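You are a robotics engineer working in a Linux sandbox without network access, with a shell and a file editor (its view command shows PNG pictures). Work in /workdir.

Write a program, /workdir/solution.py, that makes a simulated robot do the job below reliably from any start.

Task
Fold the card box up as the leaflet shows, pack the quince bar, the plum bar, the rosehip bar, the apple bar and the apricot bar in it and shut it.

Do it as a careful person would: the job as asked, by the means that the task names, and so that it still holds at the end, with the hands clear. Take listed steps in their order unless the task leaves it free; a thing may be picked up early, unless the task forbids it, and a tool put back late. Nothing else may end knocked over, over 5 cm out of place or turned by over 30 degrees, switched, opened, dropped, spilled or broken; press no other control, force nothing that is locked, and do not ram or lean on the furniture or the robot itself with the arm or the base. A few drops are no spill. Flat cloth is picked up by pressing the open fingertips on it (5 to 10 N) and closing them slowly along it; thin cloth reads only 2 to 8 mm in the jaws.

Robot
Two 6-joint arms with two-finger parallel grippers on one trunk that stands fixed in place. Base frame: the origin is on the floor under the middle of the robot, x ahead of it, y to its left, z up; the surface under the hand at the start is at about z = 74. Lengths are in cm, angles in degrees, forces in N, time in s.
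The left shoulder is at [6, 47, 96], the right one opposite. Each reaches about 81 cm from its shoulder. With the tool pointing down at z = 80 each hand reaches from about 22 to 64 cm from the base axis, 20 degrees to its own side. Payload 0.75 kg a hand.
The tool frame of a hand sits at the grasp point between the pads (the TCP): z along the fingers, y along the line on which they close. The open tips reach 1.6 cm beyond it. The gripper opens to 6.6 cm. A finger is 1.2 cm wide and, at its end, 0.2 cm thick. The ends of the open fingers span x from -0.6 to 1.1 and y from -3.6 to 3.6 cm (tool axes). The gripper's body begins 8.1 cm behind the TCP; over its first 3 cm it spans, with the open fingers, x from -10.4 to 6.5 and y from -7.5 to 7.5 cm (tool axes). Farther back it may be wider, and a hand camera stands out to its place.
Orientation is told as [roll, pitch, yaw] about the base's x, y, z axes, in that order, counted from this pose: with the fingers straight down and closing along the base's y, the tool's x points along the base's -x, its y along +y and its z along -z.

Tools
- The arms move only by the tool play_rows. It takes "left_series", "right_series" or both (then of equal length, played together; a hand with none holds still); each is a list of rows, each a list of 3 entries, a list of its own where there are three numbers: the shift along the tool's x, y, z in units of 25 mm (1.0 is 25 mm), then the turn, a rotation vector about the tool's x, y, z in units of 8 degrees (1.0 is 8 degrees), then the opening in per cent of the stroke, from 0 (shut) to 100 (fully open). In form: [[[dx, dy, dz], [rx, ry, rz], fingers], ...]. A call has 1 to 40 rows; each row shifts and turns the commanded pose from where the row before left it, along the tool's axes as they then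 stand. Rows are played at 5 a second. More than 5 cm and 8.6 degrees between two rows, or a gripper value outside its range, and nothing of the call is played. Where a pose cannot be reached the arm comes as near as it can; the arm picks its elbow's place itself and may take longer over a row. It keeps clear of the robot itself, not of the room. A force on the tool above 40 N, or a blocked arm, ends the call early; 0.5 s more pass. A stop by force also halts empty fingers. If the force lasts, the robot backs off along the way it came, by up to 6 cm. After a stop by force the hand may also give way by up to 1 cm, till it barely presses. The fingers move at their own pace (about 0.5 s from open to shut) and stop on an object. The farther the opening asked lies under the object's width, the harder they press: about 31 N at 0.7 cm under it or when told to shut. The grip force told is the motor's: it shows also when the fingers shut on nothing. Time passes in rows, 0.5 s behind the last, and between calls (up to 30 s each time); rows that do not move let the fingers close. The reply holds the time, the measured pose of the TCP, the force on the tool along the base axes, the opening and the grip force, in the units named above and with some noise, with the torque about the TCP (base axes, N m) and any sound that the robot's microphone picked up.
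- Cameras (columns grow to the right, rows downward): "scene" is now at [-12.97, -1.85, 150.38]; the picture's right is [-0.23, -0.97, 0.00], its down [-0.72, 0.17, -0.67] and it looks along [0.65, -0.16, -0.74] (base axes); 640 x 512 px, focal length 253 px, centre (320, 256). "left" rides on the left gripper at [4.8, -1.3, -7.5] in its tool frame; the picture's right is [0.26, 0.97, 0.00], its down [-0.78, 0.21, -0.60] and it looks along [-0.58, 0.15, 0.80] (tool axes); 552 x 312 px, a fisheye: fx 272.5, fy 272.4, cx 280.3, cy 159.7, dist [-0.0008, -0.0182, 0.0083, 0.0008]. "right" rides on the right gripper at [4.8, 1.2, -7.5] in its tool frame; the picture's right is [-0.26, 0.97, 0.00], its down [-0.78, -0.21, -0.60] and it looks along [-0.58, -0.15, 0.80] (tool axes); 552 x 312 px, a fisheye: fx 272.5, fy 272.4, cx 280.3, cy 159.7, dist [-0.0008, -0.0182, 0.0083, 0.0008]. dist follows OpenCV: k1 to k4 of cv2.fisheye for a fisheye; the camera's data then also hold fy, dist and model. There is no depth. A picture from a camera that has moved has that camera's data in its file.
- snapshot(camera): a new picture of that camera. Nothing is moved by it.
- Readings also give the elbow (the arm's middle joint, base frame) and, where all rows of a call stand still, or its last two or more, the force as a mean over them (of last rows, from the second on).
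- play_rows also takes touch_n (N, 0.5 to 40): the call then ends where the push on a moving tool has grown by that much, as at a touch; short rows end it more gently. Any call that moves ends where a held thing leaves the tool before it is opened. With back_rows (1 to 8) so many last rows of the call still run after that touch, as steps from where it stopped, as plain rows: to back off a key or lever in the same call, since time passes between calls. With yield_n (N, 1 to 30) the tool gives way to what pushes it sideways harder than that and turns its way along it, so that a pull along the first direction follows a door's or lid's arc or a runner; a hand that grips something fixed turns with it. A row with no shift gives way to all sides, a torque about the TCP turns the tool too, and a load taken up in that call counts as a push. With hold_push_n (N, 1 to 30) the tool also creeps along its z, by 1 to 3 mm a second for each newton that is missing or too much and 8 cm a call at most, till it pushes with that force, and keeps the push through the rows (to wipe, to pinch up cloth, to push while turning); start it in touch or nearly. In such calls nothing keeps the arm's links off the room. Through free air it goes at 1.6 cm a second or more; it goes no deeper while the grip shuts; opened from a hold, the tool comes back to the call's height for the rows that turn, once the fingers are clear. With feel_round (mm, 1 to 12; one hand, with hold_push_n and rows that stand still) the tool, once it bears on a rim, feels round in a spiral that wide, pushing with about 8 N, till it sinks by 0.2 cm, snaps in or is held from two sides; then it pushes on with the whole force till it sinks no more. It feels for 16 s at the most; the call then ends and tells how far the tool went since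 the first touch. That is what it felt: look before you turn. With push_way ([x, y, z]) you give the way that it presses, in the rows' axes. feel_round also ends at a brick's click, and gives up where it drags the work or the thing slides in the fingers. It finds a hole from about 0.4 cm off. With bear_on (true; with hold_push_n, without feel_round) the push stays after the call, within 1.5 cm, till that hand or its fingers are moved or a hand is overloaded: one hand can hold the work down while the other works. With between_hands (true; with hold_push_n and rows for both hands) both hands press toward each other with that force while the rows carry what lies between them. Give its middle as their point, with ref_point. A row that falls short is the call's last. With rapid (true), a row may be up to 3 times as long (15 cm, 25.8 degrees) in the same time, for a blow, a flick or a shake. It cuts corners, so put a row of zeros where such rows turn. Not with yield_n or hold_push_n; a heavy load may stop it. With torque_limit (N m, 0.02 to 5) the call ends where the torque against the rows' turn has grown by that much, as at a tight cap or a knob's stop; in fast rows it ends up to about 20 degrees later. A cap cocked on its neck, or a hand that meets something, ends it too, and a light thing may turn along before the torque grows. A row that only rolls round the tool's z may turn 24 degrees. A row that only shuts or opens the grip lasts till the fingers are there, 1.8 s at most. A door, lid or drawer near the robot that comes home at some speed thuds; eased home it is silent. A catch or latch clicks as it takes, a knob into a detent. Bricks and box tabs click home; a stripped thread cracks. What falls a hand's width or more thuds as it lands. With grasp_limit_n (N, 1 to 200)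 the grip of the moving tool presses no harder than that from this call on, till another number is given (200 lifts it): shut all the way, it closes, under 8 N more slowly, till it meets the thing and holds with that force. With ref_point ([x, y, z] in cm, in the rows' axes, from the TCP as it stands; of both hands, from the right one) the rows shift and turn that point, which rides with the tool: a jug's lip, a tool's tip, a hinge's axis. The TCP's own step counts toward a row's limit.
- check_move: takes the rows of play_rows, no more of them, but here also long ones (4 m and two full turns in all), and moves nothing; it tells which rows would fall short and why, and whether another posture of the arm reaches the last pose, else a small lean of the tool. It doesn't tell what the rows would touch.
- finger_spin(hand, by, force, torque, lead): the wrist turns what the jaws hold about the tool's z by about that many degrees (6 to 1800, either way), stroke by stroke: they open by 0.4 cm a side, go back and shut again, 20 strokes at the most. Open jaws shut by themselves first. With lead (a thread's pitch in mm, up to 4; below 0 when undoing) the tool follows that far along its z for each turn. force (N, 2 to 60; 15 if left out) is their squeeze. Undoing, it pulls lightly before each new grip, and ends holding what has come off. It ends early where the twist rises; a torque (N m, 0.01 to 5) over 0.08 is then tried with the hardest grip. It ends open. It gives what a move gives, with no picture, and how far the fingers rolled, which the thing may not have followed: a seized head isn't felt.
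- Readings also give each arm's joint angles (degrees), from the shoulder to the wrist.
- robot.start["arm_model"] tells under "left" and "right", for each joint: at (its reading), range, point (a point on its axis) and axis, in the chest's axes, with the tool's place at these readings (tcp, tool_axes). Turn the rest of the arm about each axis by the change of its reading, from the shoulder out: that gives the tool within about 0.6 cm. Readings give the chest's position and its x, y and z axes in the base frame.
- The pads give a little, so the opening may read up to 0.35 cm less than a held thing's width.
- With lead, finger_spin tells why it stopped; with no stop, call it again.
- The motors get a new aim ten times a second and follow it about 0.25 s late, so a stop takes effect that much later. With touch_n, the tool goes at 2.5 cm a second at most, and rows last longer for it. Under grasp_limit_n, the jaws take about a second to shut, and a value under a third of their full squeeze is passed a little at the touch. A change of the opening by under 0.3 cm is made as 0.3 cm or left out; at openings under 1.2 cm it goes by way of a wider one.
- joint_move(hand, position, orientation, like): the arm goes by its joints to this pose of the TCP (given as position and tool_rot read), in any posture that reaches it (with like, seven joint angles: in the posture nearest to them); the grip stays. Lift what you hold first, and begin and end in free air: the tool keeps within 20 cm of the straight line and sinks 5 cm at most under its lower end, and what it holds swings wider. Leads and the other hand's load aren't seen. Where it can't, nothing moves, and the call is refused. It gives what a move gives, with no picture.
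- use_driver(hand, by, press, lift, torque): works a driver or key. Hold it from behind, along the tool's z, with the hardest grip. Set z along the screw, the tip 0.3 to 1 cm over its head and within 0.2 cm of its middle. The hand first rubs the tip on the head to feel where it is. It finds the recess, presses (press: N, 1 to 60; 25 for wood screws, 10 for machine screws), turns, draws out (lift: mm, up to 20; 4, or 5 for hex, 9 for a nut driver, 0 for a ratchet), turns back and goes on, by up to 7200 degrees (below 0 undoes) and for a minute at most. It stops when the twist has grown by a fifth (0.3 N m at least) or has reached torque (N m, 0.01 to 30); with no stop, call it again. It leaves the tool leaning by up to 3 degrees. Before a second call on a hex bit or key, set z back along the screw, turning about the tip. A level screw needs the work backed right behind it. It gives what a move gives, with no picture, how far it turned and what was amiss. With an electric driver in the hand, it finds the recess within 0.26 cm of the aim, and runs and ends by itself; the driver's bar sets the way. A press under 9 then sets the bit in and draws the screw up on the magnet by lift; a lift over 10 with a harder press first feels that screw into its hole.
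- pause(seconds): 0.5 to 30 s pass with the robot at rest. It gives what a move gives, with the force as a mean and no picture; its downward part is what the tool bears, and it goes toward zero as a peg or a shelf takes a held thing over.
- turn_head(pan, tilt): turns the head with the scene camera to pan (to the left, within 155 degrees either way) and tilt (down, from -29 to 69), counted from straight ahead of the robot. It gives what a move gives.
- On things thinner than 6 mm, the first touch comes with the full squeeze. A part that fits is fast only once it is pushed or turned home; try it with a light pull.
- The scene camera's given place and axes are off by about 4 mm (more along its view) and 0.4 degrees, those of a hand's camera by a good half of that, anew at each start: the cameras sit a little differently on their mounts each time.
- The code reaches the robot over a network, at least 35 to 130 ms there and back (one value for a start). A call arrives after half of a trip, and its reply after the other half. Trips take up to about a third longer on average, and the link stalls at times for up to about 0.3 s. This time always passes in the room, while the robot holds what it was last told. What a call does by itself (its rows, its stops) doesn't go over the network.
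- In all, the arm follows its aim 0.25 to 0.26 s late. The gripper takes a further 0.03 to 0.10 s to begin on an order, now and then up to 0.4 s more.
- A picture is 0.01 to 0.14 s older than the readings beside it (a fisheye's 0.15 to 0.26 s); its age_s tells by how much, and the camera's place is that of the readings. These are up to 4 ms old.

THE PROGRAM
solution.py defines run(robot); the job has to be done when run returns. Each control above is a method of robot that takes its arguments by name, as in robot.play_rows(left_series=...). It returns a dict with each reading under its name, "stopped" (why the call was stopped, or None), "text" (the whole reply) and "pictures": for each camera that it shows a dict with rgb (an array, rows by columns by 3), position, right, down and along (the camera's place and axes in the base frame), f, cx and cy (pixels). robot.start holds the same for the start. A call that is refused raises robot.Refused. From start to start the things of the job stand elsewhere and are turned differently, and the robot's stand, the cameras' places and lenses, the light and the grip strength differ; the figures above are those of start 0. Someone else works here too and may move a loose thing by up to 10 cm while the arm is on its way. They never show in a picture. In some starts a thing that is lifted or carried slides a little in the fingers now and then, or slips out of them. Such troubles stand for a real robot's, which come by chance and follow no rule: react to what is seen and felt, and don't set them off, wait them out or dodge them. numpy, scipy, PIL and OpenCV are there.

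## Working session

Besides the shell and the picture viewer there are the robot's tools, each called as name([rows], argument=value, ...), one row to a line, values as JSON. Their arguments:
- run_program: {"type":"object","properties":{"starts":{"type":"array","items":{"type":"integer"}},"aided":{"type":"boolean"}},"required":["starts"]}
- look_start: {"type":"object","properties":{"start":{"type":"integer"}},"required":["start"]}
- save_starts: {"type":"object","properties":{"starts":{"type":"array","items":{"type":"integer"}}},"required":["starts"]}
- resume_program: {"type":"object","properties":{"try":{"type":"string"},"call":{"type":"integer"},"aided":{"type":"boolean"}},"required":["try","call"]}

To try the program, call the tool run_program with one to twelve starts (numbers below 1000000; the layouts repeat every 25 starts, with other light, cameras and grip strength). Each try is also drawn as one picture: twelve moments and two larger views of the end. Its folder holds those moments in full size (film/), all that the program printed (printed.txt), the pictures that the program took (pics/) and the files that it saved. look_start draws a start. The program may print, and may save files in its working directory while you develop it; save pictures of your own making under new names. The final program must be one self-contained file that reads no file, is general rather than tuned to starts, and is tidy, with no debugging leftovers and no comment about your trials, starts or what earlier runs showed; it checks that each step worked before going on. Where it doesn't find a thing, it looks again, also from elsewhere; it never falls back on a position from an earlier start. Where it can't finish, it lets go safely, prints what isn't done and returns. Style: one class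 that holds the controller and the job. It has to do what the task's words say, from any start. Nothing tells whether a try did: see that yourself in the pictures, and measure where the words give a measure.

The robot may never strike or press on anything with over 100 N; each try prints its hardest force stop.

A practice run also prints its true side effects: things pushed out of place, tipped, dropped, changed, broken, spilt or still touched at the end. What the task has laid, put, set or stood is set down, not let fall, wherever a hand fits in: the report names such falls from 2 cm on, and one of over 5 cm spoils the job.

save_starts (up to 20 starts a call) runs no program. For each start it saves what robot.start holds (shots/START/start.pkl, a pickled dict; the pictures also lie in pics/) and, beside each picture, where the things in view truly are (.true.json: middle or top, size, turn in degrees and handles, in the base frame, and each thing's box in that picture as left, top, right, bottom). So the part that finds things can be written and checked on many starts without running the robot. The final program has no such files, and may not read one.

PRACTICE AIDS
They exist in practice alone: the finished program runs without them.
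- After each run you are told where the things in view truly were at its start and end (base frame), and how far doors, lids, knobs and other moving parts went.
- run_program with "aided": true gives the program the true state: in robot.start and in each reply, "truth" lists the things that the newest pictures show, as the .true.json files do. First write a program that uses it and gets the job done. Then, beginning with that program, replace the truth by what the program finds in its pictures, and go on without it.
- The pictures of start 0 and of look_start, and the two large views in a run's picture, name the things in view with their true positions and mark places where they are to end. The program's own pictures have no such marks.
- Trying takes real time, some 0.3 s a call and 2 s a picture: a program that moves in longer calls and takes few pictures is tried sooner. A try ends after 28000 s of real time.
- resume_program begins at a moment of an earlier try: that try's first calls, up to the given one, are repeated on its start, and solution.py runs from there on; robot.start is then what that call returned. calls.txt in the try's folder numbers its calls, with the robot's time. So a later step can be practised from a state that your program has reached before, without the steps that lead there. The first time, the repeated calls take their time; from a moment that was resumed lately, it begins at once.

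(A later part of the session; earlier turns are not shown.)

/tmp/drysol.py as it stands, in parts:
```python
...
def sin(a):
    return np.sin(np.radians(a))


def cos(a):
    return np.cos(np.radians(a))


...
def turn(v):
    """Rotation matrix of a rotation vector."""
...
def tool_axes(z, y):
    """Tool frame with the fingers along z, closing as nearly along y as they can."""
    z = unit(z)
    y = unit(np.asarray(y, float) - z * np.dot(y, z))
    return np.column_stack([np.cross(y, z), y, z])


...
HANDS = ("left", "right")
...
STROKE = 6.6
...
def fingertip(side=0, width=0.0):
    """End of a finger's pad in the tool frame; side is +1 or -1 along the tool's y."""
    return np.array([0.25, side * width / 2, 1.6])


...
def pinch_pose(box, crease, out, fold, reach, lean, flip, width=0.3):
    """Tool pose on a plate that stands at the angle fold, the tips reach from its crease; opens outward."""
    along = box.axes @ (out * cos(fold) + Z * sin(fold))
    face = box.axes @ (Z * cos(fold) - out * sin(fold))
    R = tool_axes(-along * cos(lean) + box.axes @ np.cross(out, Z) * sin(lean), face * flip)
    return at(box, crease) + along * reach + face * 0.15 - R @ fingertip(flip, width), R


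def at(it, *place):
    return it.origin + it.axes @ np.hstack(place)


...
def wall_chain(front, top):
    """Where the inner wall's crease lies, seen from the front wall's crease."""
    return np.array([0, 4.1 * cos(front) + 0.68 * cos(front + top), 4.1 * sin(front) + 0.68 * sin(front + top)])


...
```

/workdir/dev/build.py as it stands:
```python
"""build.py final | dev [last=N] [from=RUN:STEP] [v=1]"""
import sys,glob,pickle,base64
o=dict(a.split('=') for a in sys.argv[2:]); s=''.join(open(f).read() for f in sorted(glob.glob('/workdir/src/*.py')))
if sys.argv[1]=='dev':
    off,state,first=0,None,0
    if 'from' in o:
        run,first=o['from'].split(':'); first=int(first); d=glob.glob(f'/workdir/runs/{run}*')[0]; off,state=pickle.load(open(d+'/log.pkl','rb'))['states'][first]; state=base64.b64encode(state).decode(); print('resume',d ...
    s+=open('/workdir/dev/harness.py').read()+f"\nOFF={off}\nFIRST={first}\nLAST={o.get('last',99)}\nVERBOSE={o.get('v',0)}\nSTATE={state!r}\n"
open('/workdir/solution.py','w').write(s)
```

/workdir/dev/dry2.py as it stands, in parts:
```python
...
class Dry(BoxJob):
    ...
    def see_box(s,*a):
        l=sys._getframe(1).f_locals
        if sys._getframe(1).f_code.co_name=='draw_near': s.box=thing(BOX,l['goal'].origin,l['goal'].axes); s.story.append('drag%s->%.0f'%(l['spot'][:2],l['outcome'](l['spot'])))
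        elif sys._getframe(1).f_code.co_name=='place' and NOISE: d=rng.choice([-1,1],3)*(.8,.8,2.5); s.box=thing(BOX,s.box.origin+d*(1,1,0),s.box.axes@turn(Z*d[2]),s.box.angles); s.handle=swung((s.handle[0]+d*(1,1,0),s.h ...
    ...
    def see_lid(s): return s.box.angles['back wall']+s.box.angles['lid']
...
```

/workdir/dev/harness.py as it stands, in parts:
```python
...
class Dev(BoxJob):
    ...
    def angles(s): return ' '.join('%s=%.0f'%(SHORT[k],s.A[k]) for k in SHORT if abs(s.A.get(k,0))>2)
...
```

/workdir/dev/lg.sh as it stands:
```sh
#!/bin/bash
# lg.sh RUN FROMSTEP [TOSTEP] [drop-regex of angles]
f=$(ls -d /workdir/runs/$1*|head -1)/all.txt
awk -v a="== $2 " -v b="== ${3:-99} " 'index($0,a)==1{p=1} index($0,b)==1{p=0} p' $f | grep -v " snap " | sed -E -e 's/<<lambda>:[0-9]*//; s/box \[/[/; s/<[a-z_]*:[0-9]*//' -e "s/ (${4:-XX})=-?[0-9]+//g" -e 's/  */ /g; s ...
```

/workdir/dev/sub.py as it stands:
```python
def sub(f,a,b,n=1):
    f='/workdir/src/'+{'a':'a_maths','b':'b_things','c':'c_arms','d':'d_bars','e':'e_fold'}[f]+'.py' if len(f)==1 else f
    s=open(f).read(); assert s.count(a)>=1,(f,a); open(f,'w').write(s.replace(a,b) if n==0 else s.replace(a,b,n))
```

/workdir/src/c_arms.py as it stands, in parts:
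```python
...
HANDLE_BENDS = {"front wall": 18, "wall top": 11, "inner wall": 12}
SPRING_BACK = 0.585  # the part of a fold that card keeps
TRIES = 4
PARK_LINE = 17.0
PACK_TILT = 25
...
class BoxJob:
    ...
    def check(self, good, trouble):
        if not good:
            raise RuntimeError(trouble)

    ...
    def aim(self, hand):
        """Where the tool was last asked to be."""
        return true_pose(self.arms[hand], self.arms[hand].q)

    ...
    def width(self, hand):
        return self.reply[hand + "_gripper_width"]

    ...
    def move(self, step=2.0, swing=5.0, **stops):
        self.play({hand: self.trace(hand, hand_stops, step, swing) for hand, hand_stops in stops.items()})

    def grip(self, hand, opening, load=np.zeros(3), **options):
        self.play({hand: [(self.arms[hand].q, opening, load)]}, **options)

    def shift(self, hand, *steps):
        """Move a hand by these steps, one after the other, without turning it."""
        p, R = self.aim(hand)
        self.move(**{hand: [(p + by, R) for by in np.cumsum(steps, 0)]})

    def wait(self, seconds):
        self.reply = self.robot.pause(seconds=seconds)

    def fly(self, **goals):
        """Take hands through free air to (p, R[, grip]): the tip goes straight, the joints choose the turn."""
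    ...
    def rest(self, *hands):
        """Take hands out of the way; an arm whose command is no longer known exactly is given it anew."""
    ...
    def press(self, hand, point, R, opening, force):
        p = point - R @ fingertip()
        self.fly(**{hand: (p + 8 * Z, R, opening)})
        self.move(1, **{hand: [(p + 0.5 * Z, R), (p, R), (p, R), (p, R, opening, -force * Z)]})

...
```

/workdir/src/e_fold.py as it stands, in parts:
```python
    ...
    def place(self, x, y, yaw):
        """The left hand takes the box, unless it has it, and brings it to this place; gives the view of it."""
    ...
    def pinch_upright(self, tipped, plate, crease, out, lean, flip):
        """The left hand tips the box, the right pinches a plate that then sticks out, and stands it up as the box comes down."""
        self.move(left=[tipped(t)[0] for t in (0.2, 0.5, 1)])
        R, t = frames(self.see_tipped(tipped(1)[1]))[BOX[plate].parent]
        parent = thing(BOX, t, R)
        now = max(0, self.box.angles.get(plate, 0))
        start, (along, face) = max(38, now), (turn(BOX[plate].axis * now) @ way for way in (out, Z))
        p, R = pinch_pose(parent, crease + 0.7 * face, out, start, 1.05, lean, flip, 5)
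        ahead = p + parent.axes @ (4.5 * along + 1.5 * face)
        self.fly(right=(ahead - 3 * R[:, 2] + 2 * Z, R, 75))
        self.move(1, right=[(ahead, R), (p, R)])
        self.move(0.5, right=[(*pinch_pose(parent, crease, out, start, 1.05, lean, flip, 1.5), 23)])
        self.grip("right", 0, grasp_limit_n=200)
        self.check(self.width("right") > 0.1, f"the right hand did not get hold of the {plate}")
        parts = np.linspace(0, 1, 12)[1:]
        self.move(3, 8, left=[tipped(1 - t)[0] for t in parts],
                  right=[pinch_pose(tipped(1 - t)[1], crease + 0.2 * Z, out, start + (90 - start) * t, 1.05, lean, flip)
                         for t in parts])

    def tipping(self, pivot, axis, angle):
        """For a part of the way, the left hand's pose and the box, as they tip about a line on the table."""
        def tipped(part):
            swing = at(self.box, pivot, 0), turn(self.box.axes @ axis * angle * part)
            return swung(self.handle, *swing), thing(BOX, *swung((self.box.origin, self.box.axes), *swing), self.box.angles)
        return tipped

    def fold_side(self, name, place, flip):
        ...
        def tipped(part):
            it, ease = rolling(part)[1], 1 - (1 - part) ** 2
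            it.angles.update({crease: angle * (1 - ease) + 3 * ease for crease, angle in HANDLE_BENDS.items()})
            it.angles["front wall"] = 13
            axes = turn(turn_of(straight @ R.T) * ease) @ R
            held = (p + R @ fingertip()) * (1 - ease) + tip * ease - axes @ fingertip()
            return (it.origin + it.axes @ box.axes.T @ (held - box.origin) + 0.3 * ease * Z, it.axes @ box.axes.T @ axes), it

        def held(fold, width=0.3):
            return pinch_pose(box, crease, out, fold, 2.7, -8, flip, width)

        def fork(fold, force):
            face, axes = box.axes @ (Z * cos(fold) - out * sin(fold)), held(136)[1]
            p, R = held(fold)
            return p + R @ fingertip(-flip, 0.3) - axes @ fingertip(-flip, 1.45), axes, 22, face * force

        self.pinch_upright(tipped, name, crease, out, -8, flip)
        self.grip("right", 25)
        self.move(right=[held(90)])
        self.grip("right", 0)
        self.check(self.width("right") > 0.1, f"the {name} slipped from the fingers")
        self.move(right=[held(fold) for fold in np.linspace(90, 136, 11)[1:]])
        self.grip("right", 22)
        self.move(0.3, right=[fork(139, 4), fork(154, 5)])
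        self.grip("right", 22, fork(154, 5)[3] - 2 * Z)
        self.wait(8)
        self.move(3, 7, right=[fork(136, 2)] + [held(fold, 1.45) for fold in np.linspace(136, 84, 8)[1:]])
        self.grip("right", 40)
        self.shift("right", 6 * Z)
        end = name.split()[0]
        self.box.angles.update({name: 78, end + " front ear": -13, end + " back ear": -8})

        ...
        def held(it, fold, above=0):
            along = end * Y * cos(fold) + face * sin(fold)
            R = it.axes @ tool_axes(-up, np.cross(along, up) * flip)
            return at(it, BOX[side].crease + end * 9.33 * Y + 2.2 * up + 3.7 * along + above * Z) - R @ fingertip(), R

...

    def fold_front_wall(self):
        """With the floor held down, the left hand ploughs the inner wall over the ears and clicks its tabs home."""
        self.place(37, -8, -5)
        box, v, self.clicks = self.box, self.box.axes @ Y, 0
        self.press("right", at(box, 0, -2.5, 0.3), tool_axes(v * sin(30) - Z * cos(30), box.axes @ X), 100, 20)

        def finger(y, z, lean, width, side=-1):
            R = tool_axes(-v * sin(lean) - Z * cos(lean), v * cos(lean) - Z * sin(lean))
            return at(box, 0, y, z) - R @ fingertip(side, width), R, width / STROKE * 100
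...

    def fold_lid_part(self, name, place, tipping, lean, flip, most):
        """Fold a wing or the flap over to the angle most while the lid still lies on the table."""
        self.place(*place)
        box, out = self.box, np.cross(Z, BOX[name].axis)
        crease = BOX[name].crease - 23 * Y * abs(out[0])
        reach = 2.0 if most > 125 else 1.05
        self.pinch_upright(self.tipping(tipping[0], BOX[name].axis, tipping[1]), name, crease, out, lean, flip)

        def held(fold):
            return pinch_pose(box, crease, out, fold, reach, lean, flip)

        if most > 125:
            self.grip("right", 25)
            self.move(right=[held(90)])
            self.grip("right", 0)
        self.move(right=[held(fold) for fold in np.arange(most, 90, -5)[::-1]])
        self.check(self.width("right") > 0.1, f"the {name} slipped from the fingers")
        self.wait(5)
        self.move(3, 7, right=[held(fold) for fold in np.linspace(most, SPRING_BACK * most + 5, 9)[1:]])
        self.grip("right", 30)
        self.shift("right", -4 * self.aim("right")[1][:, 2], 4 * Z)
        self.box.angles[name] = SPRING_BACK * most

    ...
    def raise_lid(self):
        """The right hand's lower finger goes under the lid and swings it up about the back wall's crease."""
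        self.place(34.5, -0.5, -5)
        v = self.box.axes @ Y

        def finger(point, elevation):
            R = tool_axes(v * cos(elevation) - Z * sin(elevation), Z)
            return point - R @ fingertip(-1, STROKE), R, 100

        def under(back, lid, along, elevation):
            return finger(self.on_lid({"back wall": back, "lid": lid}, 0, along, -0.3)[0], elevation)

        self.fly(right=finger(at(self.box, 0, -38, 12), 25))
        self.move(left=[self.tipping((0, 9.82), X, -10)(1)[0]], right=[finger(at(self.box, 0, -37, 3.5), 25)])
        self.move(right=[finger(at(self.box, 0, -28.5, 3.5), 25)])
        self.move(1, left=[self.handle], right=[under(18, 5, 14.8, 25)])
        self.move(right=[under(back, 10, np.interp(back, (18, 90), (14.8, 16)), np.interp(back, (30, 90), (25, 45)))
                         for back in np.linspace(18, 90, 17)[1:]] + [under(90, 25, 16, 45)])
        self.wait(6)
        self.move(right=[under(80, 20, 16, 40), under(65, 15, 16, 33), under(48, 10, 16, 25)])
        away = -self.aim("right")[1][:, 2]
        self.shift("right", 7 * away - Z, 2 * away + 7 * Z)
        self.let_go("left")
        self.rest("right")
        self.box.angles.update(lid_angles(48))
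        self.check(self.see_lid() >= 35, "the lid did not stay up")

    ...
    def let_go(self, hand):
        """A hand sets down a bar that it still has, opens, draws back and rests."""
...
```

```bash
cd /workdir && python3 - <<'E'
exec(open('dev/sub.py').read())
sub('e','''    def tipping(self, pivot, axis, angle):''','''    def shift_pinch(self, name, held):
        """A deeply pinched plate is given a first set, so that it stays up while the fingers move toward its edge."""
        self.move(right=[held(fold, DEEP_PINCH) for fold in range(95, 116, 5)])
        self.wait(3)
        self.move(3, 7, right=[held(fold, DEEP_PINCH) for fold in (108, 101, 94, 88)])
        self.grip("right", 22)
        self.move(right=[held(88)])
        self.grip("right", 0)
        self.check(self.width("right") > 0.1, f"the {name} slipped from the fingers")

    def tipping(self, pivot, axis, angle):''')
s=open('src/e_fold.py').read()
s=s.replace("out, start, 1.05, lean","out, start, DEEP_PINCH, lean").replace("""                  right=[pinch_pose(tipped(1 - t)[1], crease + 0.2 * Z, out, start + (90 - start) * t, 1.05, lean, flip)
                         for t in parts])""","""                  right=[pinch_pose(tipped(1 - t)[1], crease + 0.2 * Z, out, start + (90 - start) * t,
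                                    DEEP_PINCH, lean, flip) for t in parts])""")
open('src/e_fold.py','w').write(s)
sub('e','''        def held(fold, width=0.3):
            return pinch_pose(box, crease, out, fold, 2.7, -8, flip, width)
''','''        def held(fold, reach=2.7, width=0.3):
            return pinch_pose(box, crease, out, fold, reach, -8, flip, width)
''')
sub('e','''        self.grip("right", 25)
        self.move(right=[held(90)])
        self.grip("right", 0)
        self.check(self.width("right") > 0.1, f"the {name} slipped from the fingers")
        self.move(right=[held(fold) for fold in np.linspace(90, 136, 11)[1:]])
''','''        self.shift_pinch(name, held)
        self.move(right=[held(fold) for fold in np.linspace(88, 136, 11)[1:]])
''')
sub('e',"[held(fold, 1.45) for fold in","[held(fold, width=1.45) for fold in")
sub('e','''        reach = 2.0 if most > 125 else 1.05
''','')
sub('e','''        def held(fold):
            return pinch_pose(box, crease, out, fold, reach, lean, flip)

        if most > 125:
            self.grip("right", 25)
            self.move(right=[held(90)])
            self.grip("right", 0)
''','''        def held(fold, reach=2.0 if most > 125 else DEEP_PINCH):
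            return pinch_pose(box, crease, out, fold, reach, lean, flip)

        if most > 125:
            self.shift_pinch(name, held)
''')
sub('c',"TRIES = 4\n","DEEP_PINCH = 1.05    # how near to its crease the fingertips first take a plate\nTRIES = 5\n")
E
dev/lg.sh 070_start5 8 9 'R|L|RF|LF|RB|LB' | cut -c1-150; dev/lg.sh 070_start5 13 14 'R|L|RF|LF|RB|LB|F|T|I' | cut -c1-170;  dev/lg.sh 070_start5 15 99 'R|L|RF|LF|RB|LB|F|T|I' | cut -c1-170
```

```text
== 8 lock the front wall
258 place:1044 l e[0.2 -0.2 0.1] F[-5 2 4] w0.2/23 [37.8 -7.9 0.1] [0 0 -5] F=12 T=10 I=18
 seen off [0.06 -0.13 -0.18]
260 press:710 r e[-0.2 0.1 -0.1] F[-7 -7 3] w6.6/0 [37.8 -7.9 0. ] [0 0 -5] F=11 T=10 I=18
261 press:711 r e[-0.1 0.3 0.4] F[-7 -4 28] w6.6/0 [37.9 -7.8 0. ] [0 0 -5] F=11 T=10 I=18
262 fold_front_wall:1194 l e[0.4 0.6 0. ] F[-11 16 6] w0.2/24 [37.9 -7.8 0. ] [0 0 -5] F=46 T=15 I=24
263 fold_front_wall:1195 [37.9 -7.8 0. ] [0 0 -5] F=46 T=15 I=24
264 fold_front_wall:1196 l e[0.4 0.2 0. ] F[11 -10 -3] w0.2/24 [37.9 -7.8 0. ] [0 0 -5] F=32 T=12 I=21
265 fold_front_wall:1197 l e[0.3 0.3 -0.2] F[9 -7 -5] w2.0/0 [37.9 -7.8 0. ] [0 0 -5] F=31 T=5 I=12
266 fold_front_wall:1199 l e[0. -0.2 0.1] F[-8 7 5] w0.0/22 [37.9 -7.8 0. ] [0 0 -5] F=23 T=4 I=11
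267 fold_front_wall:1200 l e[0. -0.1 -0.1] F[-8 13 2] w0.0/23 [37.9 -7.8 0. ] [0 0 -5] F=81 T=8 I=14
268 fold_front_wall:1203 l e[-0.3 -0.4 -0.2] F[-8 15 4] w1.8/0 [37.9 -7.8 0. ] [0 0 -5] F=91 T=16 I=22
269 fold_front_wall:1203 l e[-0.3 -0.3 -0.1] F[-8 13 5] w3.5/0 [37.9 -7.8 0. ] [0 0 -5] F=91 T=40 I=24
270 fold_front_wall:1203 l e[-0.3 -0.3 -0.2] F[-10 11 5] w5.1/1 [37.9 -7.8 0. ] [0 0 -5] F=90 T=70 I=23
271 fold_front_wall:1203 l e[-0.3 -0.1 -0.2] F[-10 12 6] w4.0/0 [37.9 -7.8 0. ] [0 0 -5] F=88 T=94 I=24
272 fold_front_wall:1203 l e[-0.2 -0.2 0.1] F[-7 9 0] w2.7/3 [37.9 -7.8 0. ] [0 0 -5] F=88 T=97 I=43 stopped in row 5 (left hand): the held thing left
273 fold_front_wall:1203 l e[-0. -0.2 0.3] F[-4 5 2] w2.6/1 r e[-0. 0.3 0.3] F[1 1 2] w6.6/1 [38. -7.8 0. ] [0 0 -5] F=88 T=96 I=43 stopped in row 1 (
274 fold_front_wall:1203 l e[-0. -0.1 -0.1] F[1 -3 8] w2.4/1 r e[-0. 0.3 0.4] F[4 9 28] w6.5/0 [38. -7.8 0. ] [0 0 -5] F=88 T=97 I=50
275 fold_front_wall:1203 l e[-0.1 -0.4 0.1] F[11 -16 -2] w1.8/30 [38. -7.8 0. ] [0 0 -5] F=88 T=96 I=61
276 fold_front_wall:1204 l e[-0.1 -0.4 0.1] F[8 -12 -3] w2.7/2 [38. -7.8 0. ] [0 0 -5] F=88 T=96 I=54
277 fold_front_wall:1205 l e[-0. 0. -0.1] F[-3 5 6] w2.6/1 [38. -7.8 0. ] [0 0 -5] F=88 T=97 I=57
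278 fold_front_wall:1206 l e[0. 0.2 -0.1] F[-13 25 7] w2.1/28 [38. -7.9 0. ] [0 0 -5] F=90 T=89 I=70
279 fold_front_wall:1208 l e[0. 0. -0.1] F[7 -4 -2] w1.1/29 [38. -7.9 0. ] [0 0 -5] F=90 T=70 I=107
280 fold_front_wall:1208 l e[0. 0.1 -0.1] F[-10 21 6] w0.8/22 [38. -7.9 0. ] [0 0 -5] F=91 T=73 I=108
281 fold_front_wall:1208 l e[0. -0. -0.2] F[12 -11 -2] w1.0/28 [38. -7.9 0. ] [0 0 -5] F=90 T=72 I=108
282 fold_front_wall:1208 l e[0.1 0.1 -0.2] F[-9 22 4] w0.8/22 [38. -7.9 0. ] [0 0 -5] F=91 T=81 I=100 heard: click, click
283 fold_front_wall:1212 l e[-0.3 -0.1 -0.3] F[-10 14 3] w3.2/0 [38. -7.9 0. ] [0 0 -5] F=89 T=80 I=99
284 fold_front_wall:1213 l e[-0.4 -0. -0.7] F[-1 -1 -5] w3.2/0 [38. -7.9 0. ] [0 0 -5] F=89 T=80 I=99
285 fold_front_wall:1214 r e[-0.1 -0. -0.2] F[-1 0 -6] w6.6/0 [37.3 -8.8 0. ] [0 0 -5] F=89 T=80 I=99
286 rest:692 l e[-0.1 0.1 -0.1] F[7 -5 2] w6.5/0 r e[0.2 -0.1 -0. ] F[0 0 -7] w6.6/0 [37.3 -8.8 0. ] [0 0 -4] F=89 T=80 I=99
287 rest:699 l e[-0.2 0.1 -0. ] F[6 -2 0] w6.5/0 [37.3 -8.8 0. ] [0 0 -4] F=89 T=80 I=99
288 rest:699 r e[0.2 -0.1 0.2] F[3 -1 -3] w6.6/0 [37.3 -8.8 0. ] [0 0 -4] F=89 T=80 I=99
== 13 raise the lid
372 place:1044 l e[0. 0. -0.] F[1 -3 4] w0.8/30 [34.4 -0.8 0.1] [0 0 -6] RW=67 LW=67 Fl=100
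 seen off [0.18 -0.07 0.11]
374 raise_lid:1276 r e[0.1 -0.1 0.1] F[3 -1 4] w6.6/0 [34.4 -0.8 0.1] [0 0 -6] RW=67 LW=67 Fl=100
375 raise_lid:1277 l e[0.1 0. -0.2] F[5 -9 -6] w0.8/30 r e[0.3 -0.2 0.1] F[-4 1 6] w6.6/0 [34.4 -0.6 1.6] [-9 1 -6] RW=67 LW=67 Fl=100
376 raise_lid:1278 r e[0.4 -0. 0.3] F[-6 -1 2] w6.6/0 [34.4 -0.5 1.6] [-9 1 -6] RW=67 LW=67 Fl=100
377 raise_lid:1279 l e[0.2 -0. 0. ] F[-4 11 3] w0.8/31 r e[0.3 -0.2 0.1] F[6 -1 -8] w6.6/0 [34.6 -0.8 0.3] [-1 0 -5] Lid=10 RW=67 LW=67 Fl=100
378 raise_lid:1280 r e[0.1 -0.1 -0.2] F[-7 -10 -1] w6.6/1 [34.5 -0.9 0.4] [-2 0 -6] Lid=22 RW=67 LW=67 Fl=100
379 raise_lid:1282 [34.6 -0.9 0.5] [-2 0 -5] Lid=22 RW=67 LW=67 Fl=100
380 raise_lid:1283 r e[0.1 0. -0.1] F[1 1 4] w6.6/0 [34.5 -1. 0.2] [0 0 -6] Lid=9 RW=67 LW=67 Fl=100
381 raise_lid:1285 r e[0.1 0. 0.3] F[-1 1 -6] w6.6/0 [34.5 -1. 0.2] [0 0 -6] B=42 Lid=9 RW=67 LW=67 Fl=100
382 let_go:1345 l e[0.2 -0.2 -0.1] F[-1 3 1] w2.8/0 [34.5 -1. 0. ] [0 0 -6] B=41 Lid=9 RW=67 LW=67 Fl=100
383 let_go:1348 l e[0.1 -0. -0.1] F[0 1 -7] w2.8/0 [34.5 -1. 0. ] [0 0 -6] B=41 Lid=8 RW=67 LW=67 Fl=100
384 rest:692 l e[-0. -0. -0.1] F[8 -3 2] w6.6/0 [34.5 -1. 0. ] [0 0 -6] B=41 Lid=8 RW=67 LW=67 Fl=100
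385 rest:692 r e[0.1 0. 0.1] F[8 1 2] w6.6/0 [34.5 -1. 0. ] [0 0 -6] B=41 Lid=8 RW=67 LW=67 Fl=100
 seen off [0.11 -0.19 -0.11]
== 15 shut the box
 seen off [0.14 -0.14 -0.05]
455 take_front_wall:1031 l e[0.2 -0.1 -0.1] F[-5 10 1] w3.6/0 [34.7 -0.8 0. ] [0 0 -6] B=40 Lid=8 RW=67 LW=67 Fl=100
456 take_front_wall:1032 l e[0.1 0. -0.1] F[2 -1 4] w3.6/0 [34.7 -0.8 0. ] [0 0 -6] B=40 Lid=8 RW=67 LW=67 Fl=100
457 take_front_wall:1033 l e[0.1 0. -0.2] F[1 1 5] w0.8/30 [34.7 -0.9 0. ] [0 0 -6] B=40 Lid=8 RW=67 LW=67 Fl=100
458 place:1044 l e[0.2 0.2 -0.1] F[-5 10 4] w0.8/30 [35.5 -6.9 0. ] [0 0 -10] B=40 Lid=8 RW=67 LW=67 Fl=100
 seen off [0.1 -0.08 -0.02]
460 shut_lid:1312 r e[0.1 -0. 0. ] F[3 -1 4] w6.6/0 [35.5 -6.9 0. ] [0 0 -10] B=40 Lid=8 RW=67 LW=67 Fl=100
461 shut_lid:1313 r e[0.2 -0.1 0.1] F[-12 -6 2] w6.6/0 [35.5 -7. 0. ] [0 0 -10] B=40 Lid=29 RW=67 LW=67 Fl=100
462 shut_lid:1314 l e[0.3 -0.1 -0.1] F[-2 4 3] w3.9/0 [35.5 -7. 0. ] [0 0 -10] B=40 Lid=29 RW=67 LW=67 Fl=100
463 shut_lid:1315 l e[0.2 0. -0.2] F[7 -10 -5] w3.9/0 [35.5 -6.7 0. ] [0 0 -10] B=91 Lid=28 RW=67 LW=67 Fl=100
 seen off [0.13 -0.08 -0.14]
465 shut_lid:1320 l e[0.1 0. -0. ] F[2 -11 -2] w0.0/21 [35.5 -6.7 0. ] [0 0 -10] B=91 Lid=28 RW=67 LW=67 Fl=100
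466 shut_lid:1321 l e[0.3 -0. -0.1] F[-2 13 0] w0.0/22 r e[0.2 -0.2 0. ] F[13 6 -3] w6.6/0 [35.5 -6.7 0. ] [0 0 -10] B=91 Lid=28 RW=67 LW=67 Fl=100
467 shut_lid:1323 l e[-0.2 -0.3 -0.1] F[-3 13 0] w0.0/22 r e[0.2 -0.1 -0. ] F[13 5 -4] w6.6/0 [35.5 -6.7 0. ] [0 0 -10] B=91 Lid=28 RW=67 LW=67 Fl=100
468 shut_lid:1323 l e[0.1 -0.3 0. ] F[-7 11 1] w0.0/22 r e[-0.2 0. -0.1] F[13 6 -4] w6.6/1 [35.6 -6.7 0. ] [0 0 -10] B=91 Lid=28 RW=78 LW=73 Fl=100
469 shut_lid:1323 l e[0.9 -0.1 0.2] F[-7 9 1] w0.0/22 r e[-0.3 0. 0. ] F[16 3 -3] w6.6/0 [35.7 -6.7 0. ] [0 0 -10] B=91 Lid=28 RW=104 LW=85 Fl=100
470 shut_lid:1323 l e[1.4 0.2 -0. ] F[-10 17 -1] w0.0/22 r e[-0.4 -0.1 0.2] F[17 2 -3] w6.6/0 [35.8 -6.7 0. ] [0 0 -9] B=91 Lid=27 RW=117 LW=101 Fl=100
471 shut_lid:1323 l e[1.1 0.1 0.1] F[-15 17 0] w0.0/21 r e[-0.2 -0.2 0.3] F[22 2 -1] w6.6/1 [35.8 -6.7 0. ] [0 0 -9] B=91 Lid=26 RW=118 LW=114 Fl=100
472 shut_lid:1325 l e[1.2 0.9 -0.4] F[-12 4 4] w0.0/21 r e[-0. -0.1 0.8] F[1 -15 6] w6.6/1 [36.1 -7.1 0.1] [0 1 -7] B=90 Lid=63 RW=110 LW=115 Fl=100
473 shut_lid:1326 l e[0.2 0.1 -0.1] F[2 -12 -5] w0.0/22 r e[-0.2 0.1 0.1] F[-12 -9 2] w6.6/0 [36.3 -7.1 0. ] [0 0 -7] B=91 Lid=66 RW=86 LW=86 Fl=100
474 shut_lid:1327 l e[0.1 -0.1 -0.1] F[-1 0 -6] w0.0/22 [36.3 -7.1 0. ] [0 0 -7] B=91 Lid=66 RW=86 LW=86 Fl=100
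475 rest:692 l e[0.1 -0.1 0.1] F[0 -1 -5] w6.6/0 [36.3 -7.1 0. ] [0 0 -7] B=91 Lid=66 RW=86 LW=86 Fl=100
476 shut_lid:1329 r e[0.2 0.2 0.7] F[-4 -4 5] w6.6/0 [36.3 -7.1 0. ] [0 0 -7] B=91 Lid=88 RW=87 LW=87 Fl=100
477 shut_lid:1330 r e[0.1 -0. -0.1] F[-6 -3 7] w6.6/1 [36.3 -7.1 0. ] [0 0 -7] B=90 Lid=92 RW=87 LW=87 Fl=100
478 shut_lid:1331 [36.3 -7.1 0. ] [0 0 -7] B=90 Lid=92 RW=87 LW=87 Fl=100
479 shut_lid:1332 r e[-0.2 0.2 -0.2] F[2 1 -6] w6.6/0 [36.3 -7.1 0. ] [0 0 -7] B=90 Lid=92 RW=87 LW=87 Fl=100
480 rest:692 r e[0. -0.1 0.2] F[8 2 2] w6.6/0 [36.3 -7.1 0. ] [0 0 -7] B=90 Lid=92 RW=87 LW=87 Fl=100
 seen off [0.15 -0.06 -0.04]
```

```bash
cd /workdir && python3 - <<'E'
exec(open('dev/sub.py').read())
s=open('src/e_fold.py').read()
a=s.index('    def fold_front_wall(self):'); b=s.index('    def fold_lid_part(')
new='''    def raise_front_wall(self):
        """The left hand bends the front wall up till a fingertip fits under it, and lets go."""
        (p, R), start, way = self.handle, np.array(list(HANDLE_BENDS.values())), []
        for t in np.linspace(0, 1, 10)[1:]:
            bends = start * (1 - t) + np.array([70, 7, 7]) * t
            axes = turn(self.box.axes @ X * sum(bends - start)) @ R
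            tip = p + R @ fingertip() + self.box.axes @ (wall_chain(*bends[:2]) - wall_chain(*start[:2]))
            way.append((tip - axes @ fingertip(), axes))
        self.move(left=way)
        self.wait(4)
        self.move(2, 8, left=way[-2:3:-1])
        self.grip("left", 30)
        self.handle = None
        self.shift("left", -5.5 * self.aim("left")[1][:, 2])

    def fold_front_wall(self):
        """With the floor held down, the left hand ploughs the inner wall over the ears and clicks its tabs home."""
        curled = self.box.angles["front wall"] > 30
        if curled:
            self.see_box([dict(zip(HANDLE_BENDS, (front, 50, 40))) for front in range(40, 91, 10)])
        else:
            self.place(37, -8, -5)
            self.clicks = 0
        box, v = self.box, self.box.axes @ Y
        self.press("right", at(box, 0, -2.5, 0.3), tool_axes(v * sin(30) - Z * cos(30), box.axes @ X), 100, 20)

        def finger(y, z, lean, width, side=-1):
            R = tool_axes(-v * sin(lean) - Z * cos(lean), v * cos(lean) - Z * sin(lean))
            return at(box, 0, y, z) - R @ fingertip(side, width), R, width / STROKE * 100

        def rising(radius, a):
            lean = np.interp(a, (50, 85, 115), (45, 28, 15))
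            return (*finger(9.67 + radius * cos(a), 0.15 + radius * sin(a), lean, 0), 1.3 * (Z * cos(a) - v * sin(a)))

        def ploughing(a):
            top, push = np.interp(a, (90, 120, 190, 230), (90, 105, 170, 180)), np.array([-sin(a), cos(a)])
            y, z = ((9.67, 4.25) + 0.68 * np.array([cos(top), sin(top)]) + 2.5 * np.array([cos(a), sin(a)])
                    - push * np.interp(a, (90, 180, 270), (0.35, 0.2, 0.15)))
            lean = np.interp(a, (90, 180, 225), (28, 10, 6))
            width = np.interp(a, (90, 140, 180, 205, 225, 250, 270), (0, 3, 5, 4.2, 3.3, 2.1, 1.1))
            return (*finger(y, z, lean, width), (v * push[0] * (a < 180) + Z * push[1]) * np.interp(a, (90, 115), (1.5, 4)))

        if curled:
            self.fly(left=finger(19.5, 9, 45, 0))
            self.move(left=[finger(19.5, 2, 45, 0)] + [rising(5.5, a) for a in range(15, 116, 5)] + [ploughing(180)])
        else:
            self.raise_front_wall()
            self.move(left=[finger(21, 6, 45, 0), finger(19.5, 2, 45, 0), rising(7.3, 15)])
            self.box.angles.update(zip(HANDLE_BENDS, (50, 50, 40)))
            self.move(left=[rising(np.interp(a, (50, 85), (7.2, 7)), a) for a in np.linspace(20, 85, 10)])
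        for a in range(180 if curled else 90, 270, 30):
            self.move(left=[ploughing(b) for b in np.linspace(a, a + 30, 6)[1:]])
        self.grip("left", 40)
        self.move(0.5, left=[(*finger(9.85, 1.1, 0, 2.6, 1), -2 * Z)])
        self.grip("left", 0, -3 * v)
        for lean in (9, -3) * 6:
            self.move(1, 3, left=[(*finger(9.85, 1.1, lean, 1.3, 1)[:2], 0, -3 * v)])
            if self.clicks >= 2 and lean < 0:
                break
        self.grip("left", 50)
        self.shift("left", 7 * Z)
        self.shift("right", 9 * Z)
        self.rest(*HANDS)
        self.check(self.clicks >= 2, "the front wall's tabs did not click home")
        self.box.angles.update(zip(HANDLE_BENDS, (89, 80, 99)))

'''
open('src/e_fold.py','w').write(s[:a]+new+s[b:])
sub('e','''        self.place(34.5, -0.5, -5)
        v = self.box.axes @ Y
''','''        if self.retrying and self.see_lid() >= 35:
            return self.let_go("left")
        self.place(34.5, -0.5, -5)
        v = self.box.axes @ Y
''')
E
NOISE=1 python3 dev/dry2.py 3 | cut -c1-160 | grep -v "table\|leaflet"; python3 dev/build.py dev
```

```text
3 ok 311 2399 plu:l0/25>40,17 qui:l0/25>40,26 drag[  0. -21.]->0 plu:l0/25>33,-1 apr:l0/25>28,-6 app:l0/25>38,-6 qui:l0/25>29,2 ros:l0/25>38,2
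  WARN limit left 2 @fold_side:1116/pinch_upright:1058 (7.3, 3)
  WARN limit left 2 @fold_side:1116/pinch_upright:1071 (7.4, 3)
  WARN jump right @fold_side:1117/shift_pinch:1079 (-27.6, 3)
  WARN hands @fold:1132/fold_ear:1158 (0.7, 3)
  WARN hands @fold:1132/fold_ear:1159 (0.7, 3)
  WARN hands @fold:1132/fold_ear:1165 (0.7, 3)
  WARN hands @fold:1132/fold_ear:1170 (0.5, 3)
  WARN jump right @fold:1132/fold_lid_part:1253 (-38.6, 3)
  WARN jump right @fold:1132/fold_lid_part:1256 (-41.7, 3)
```

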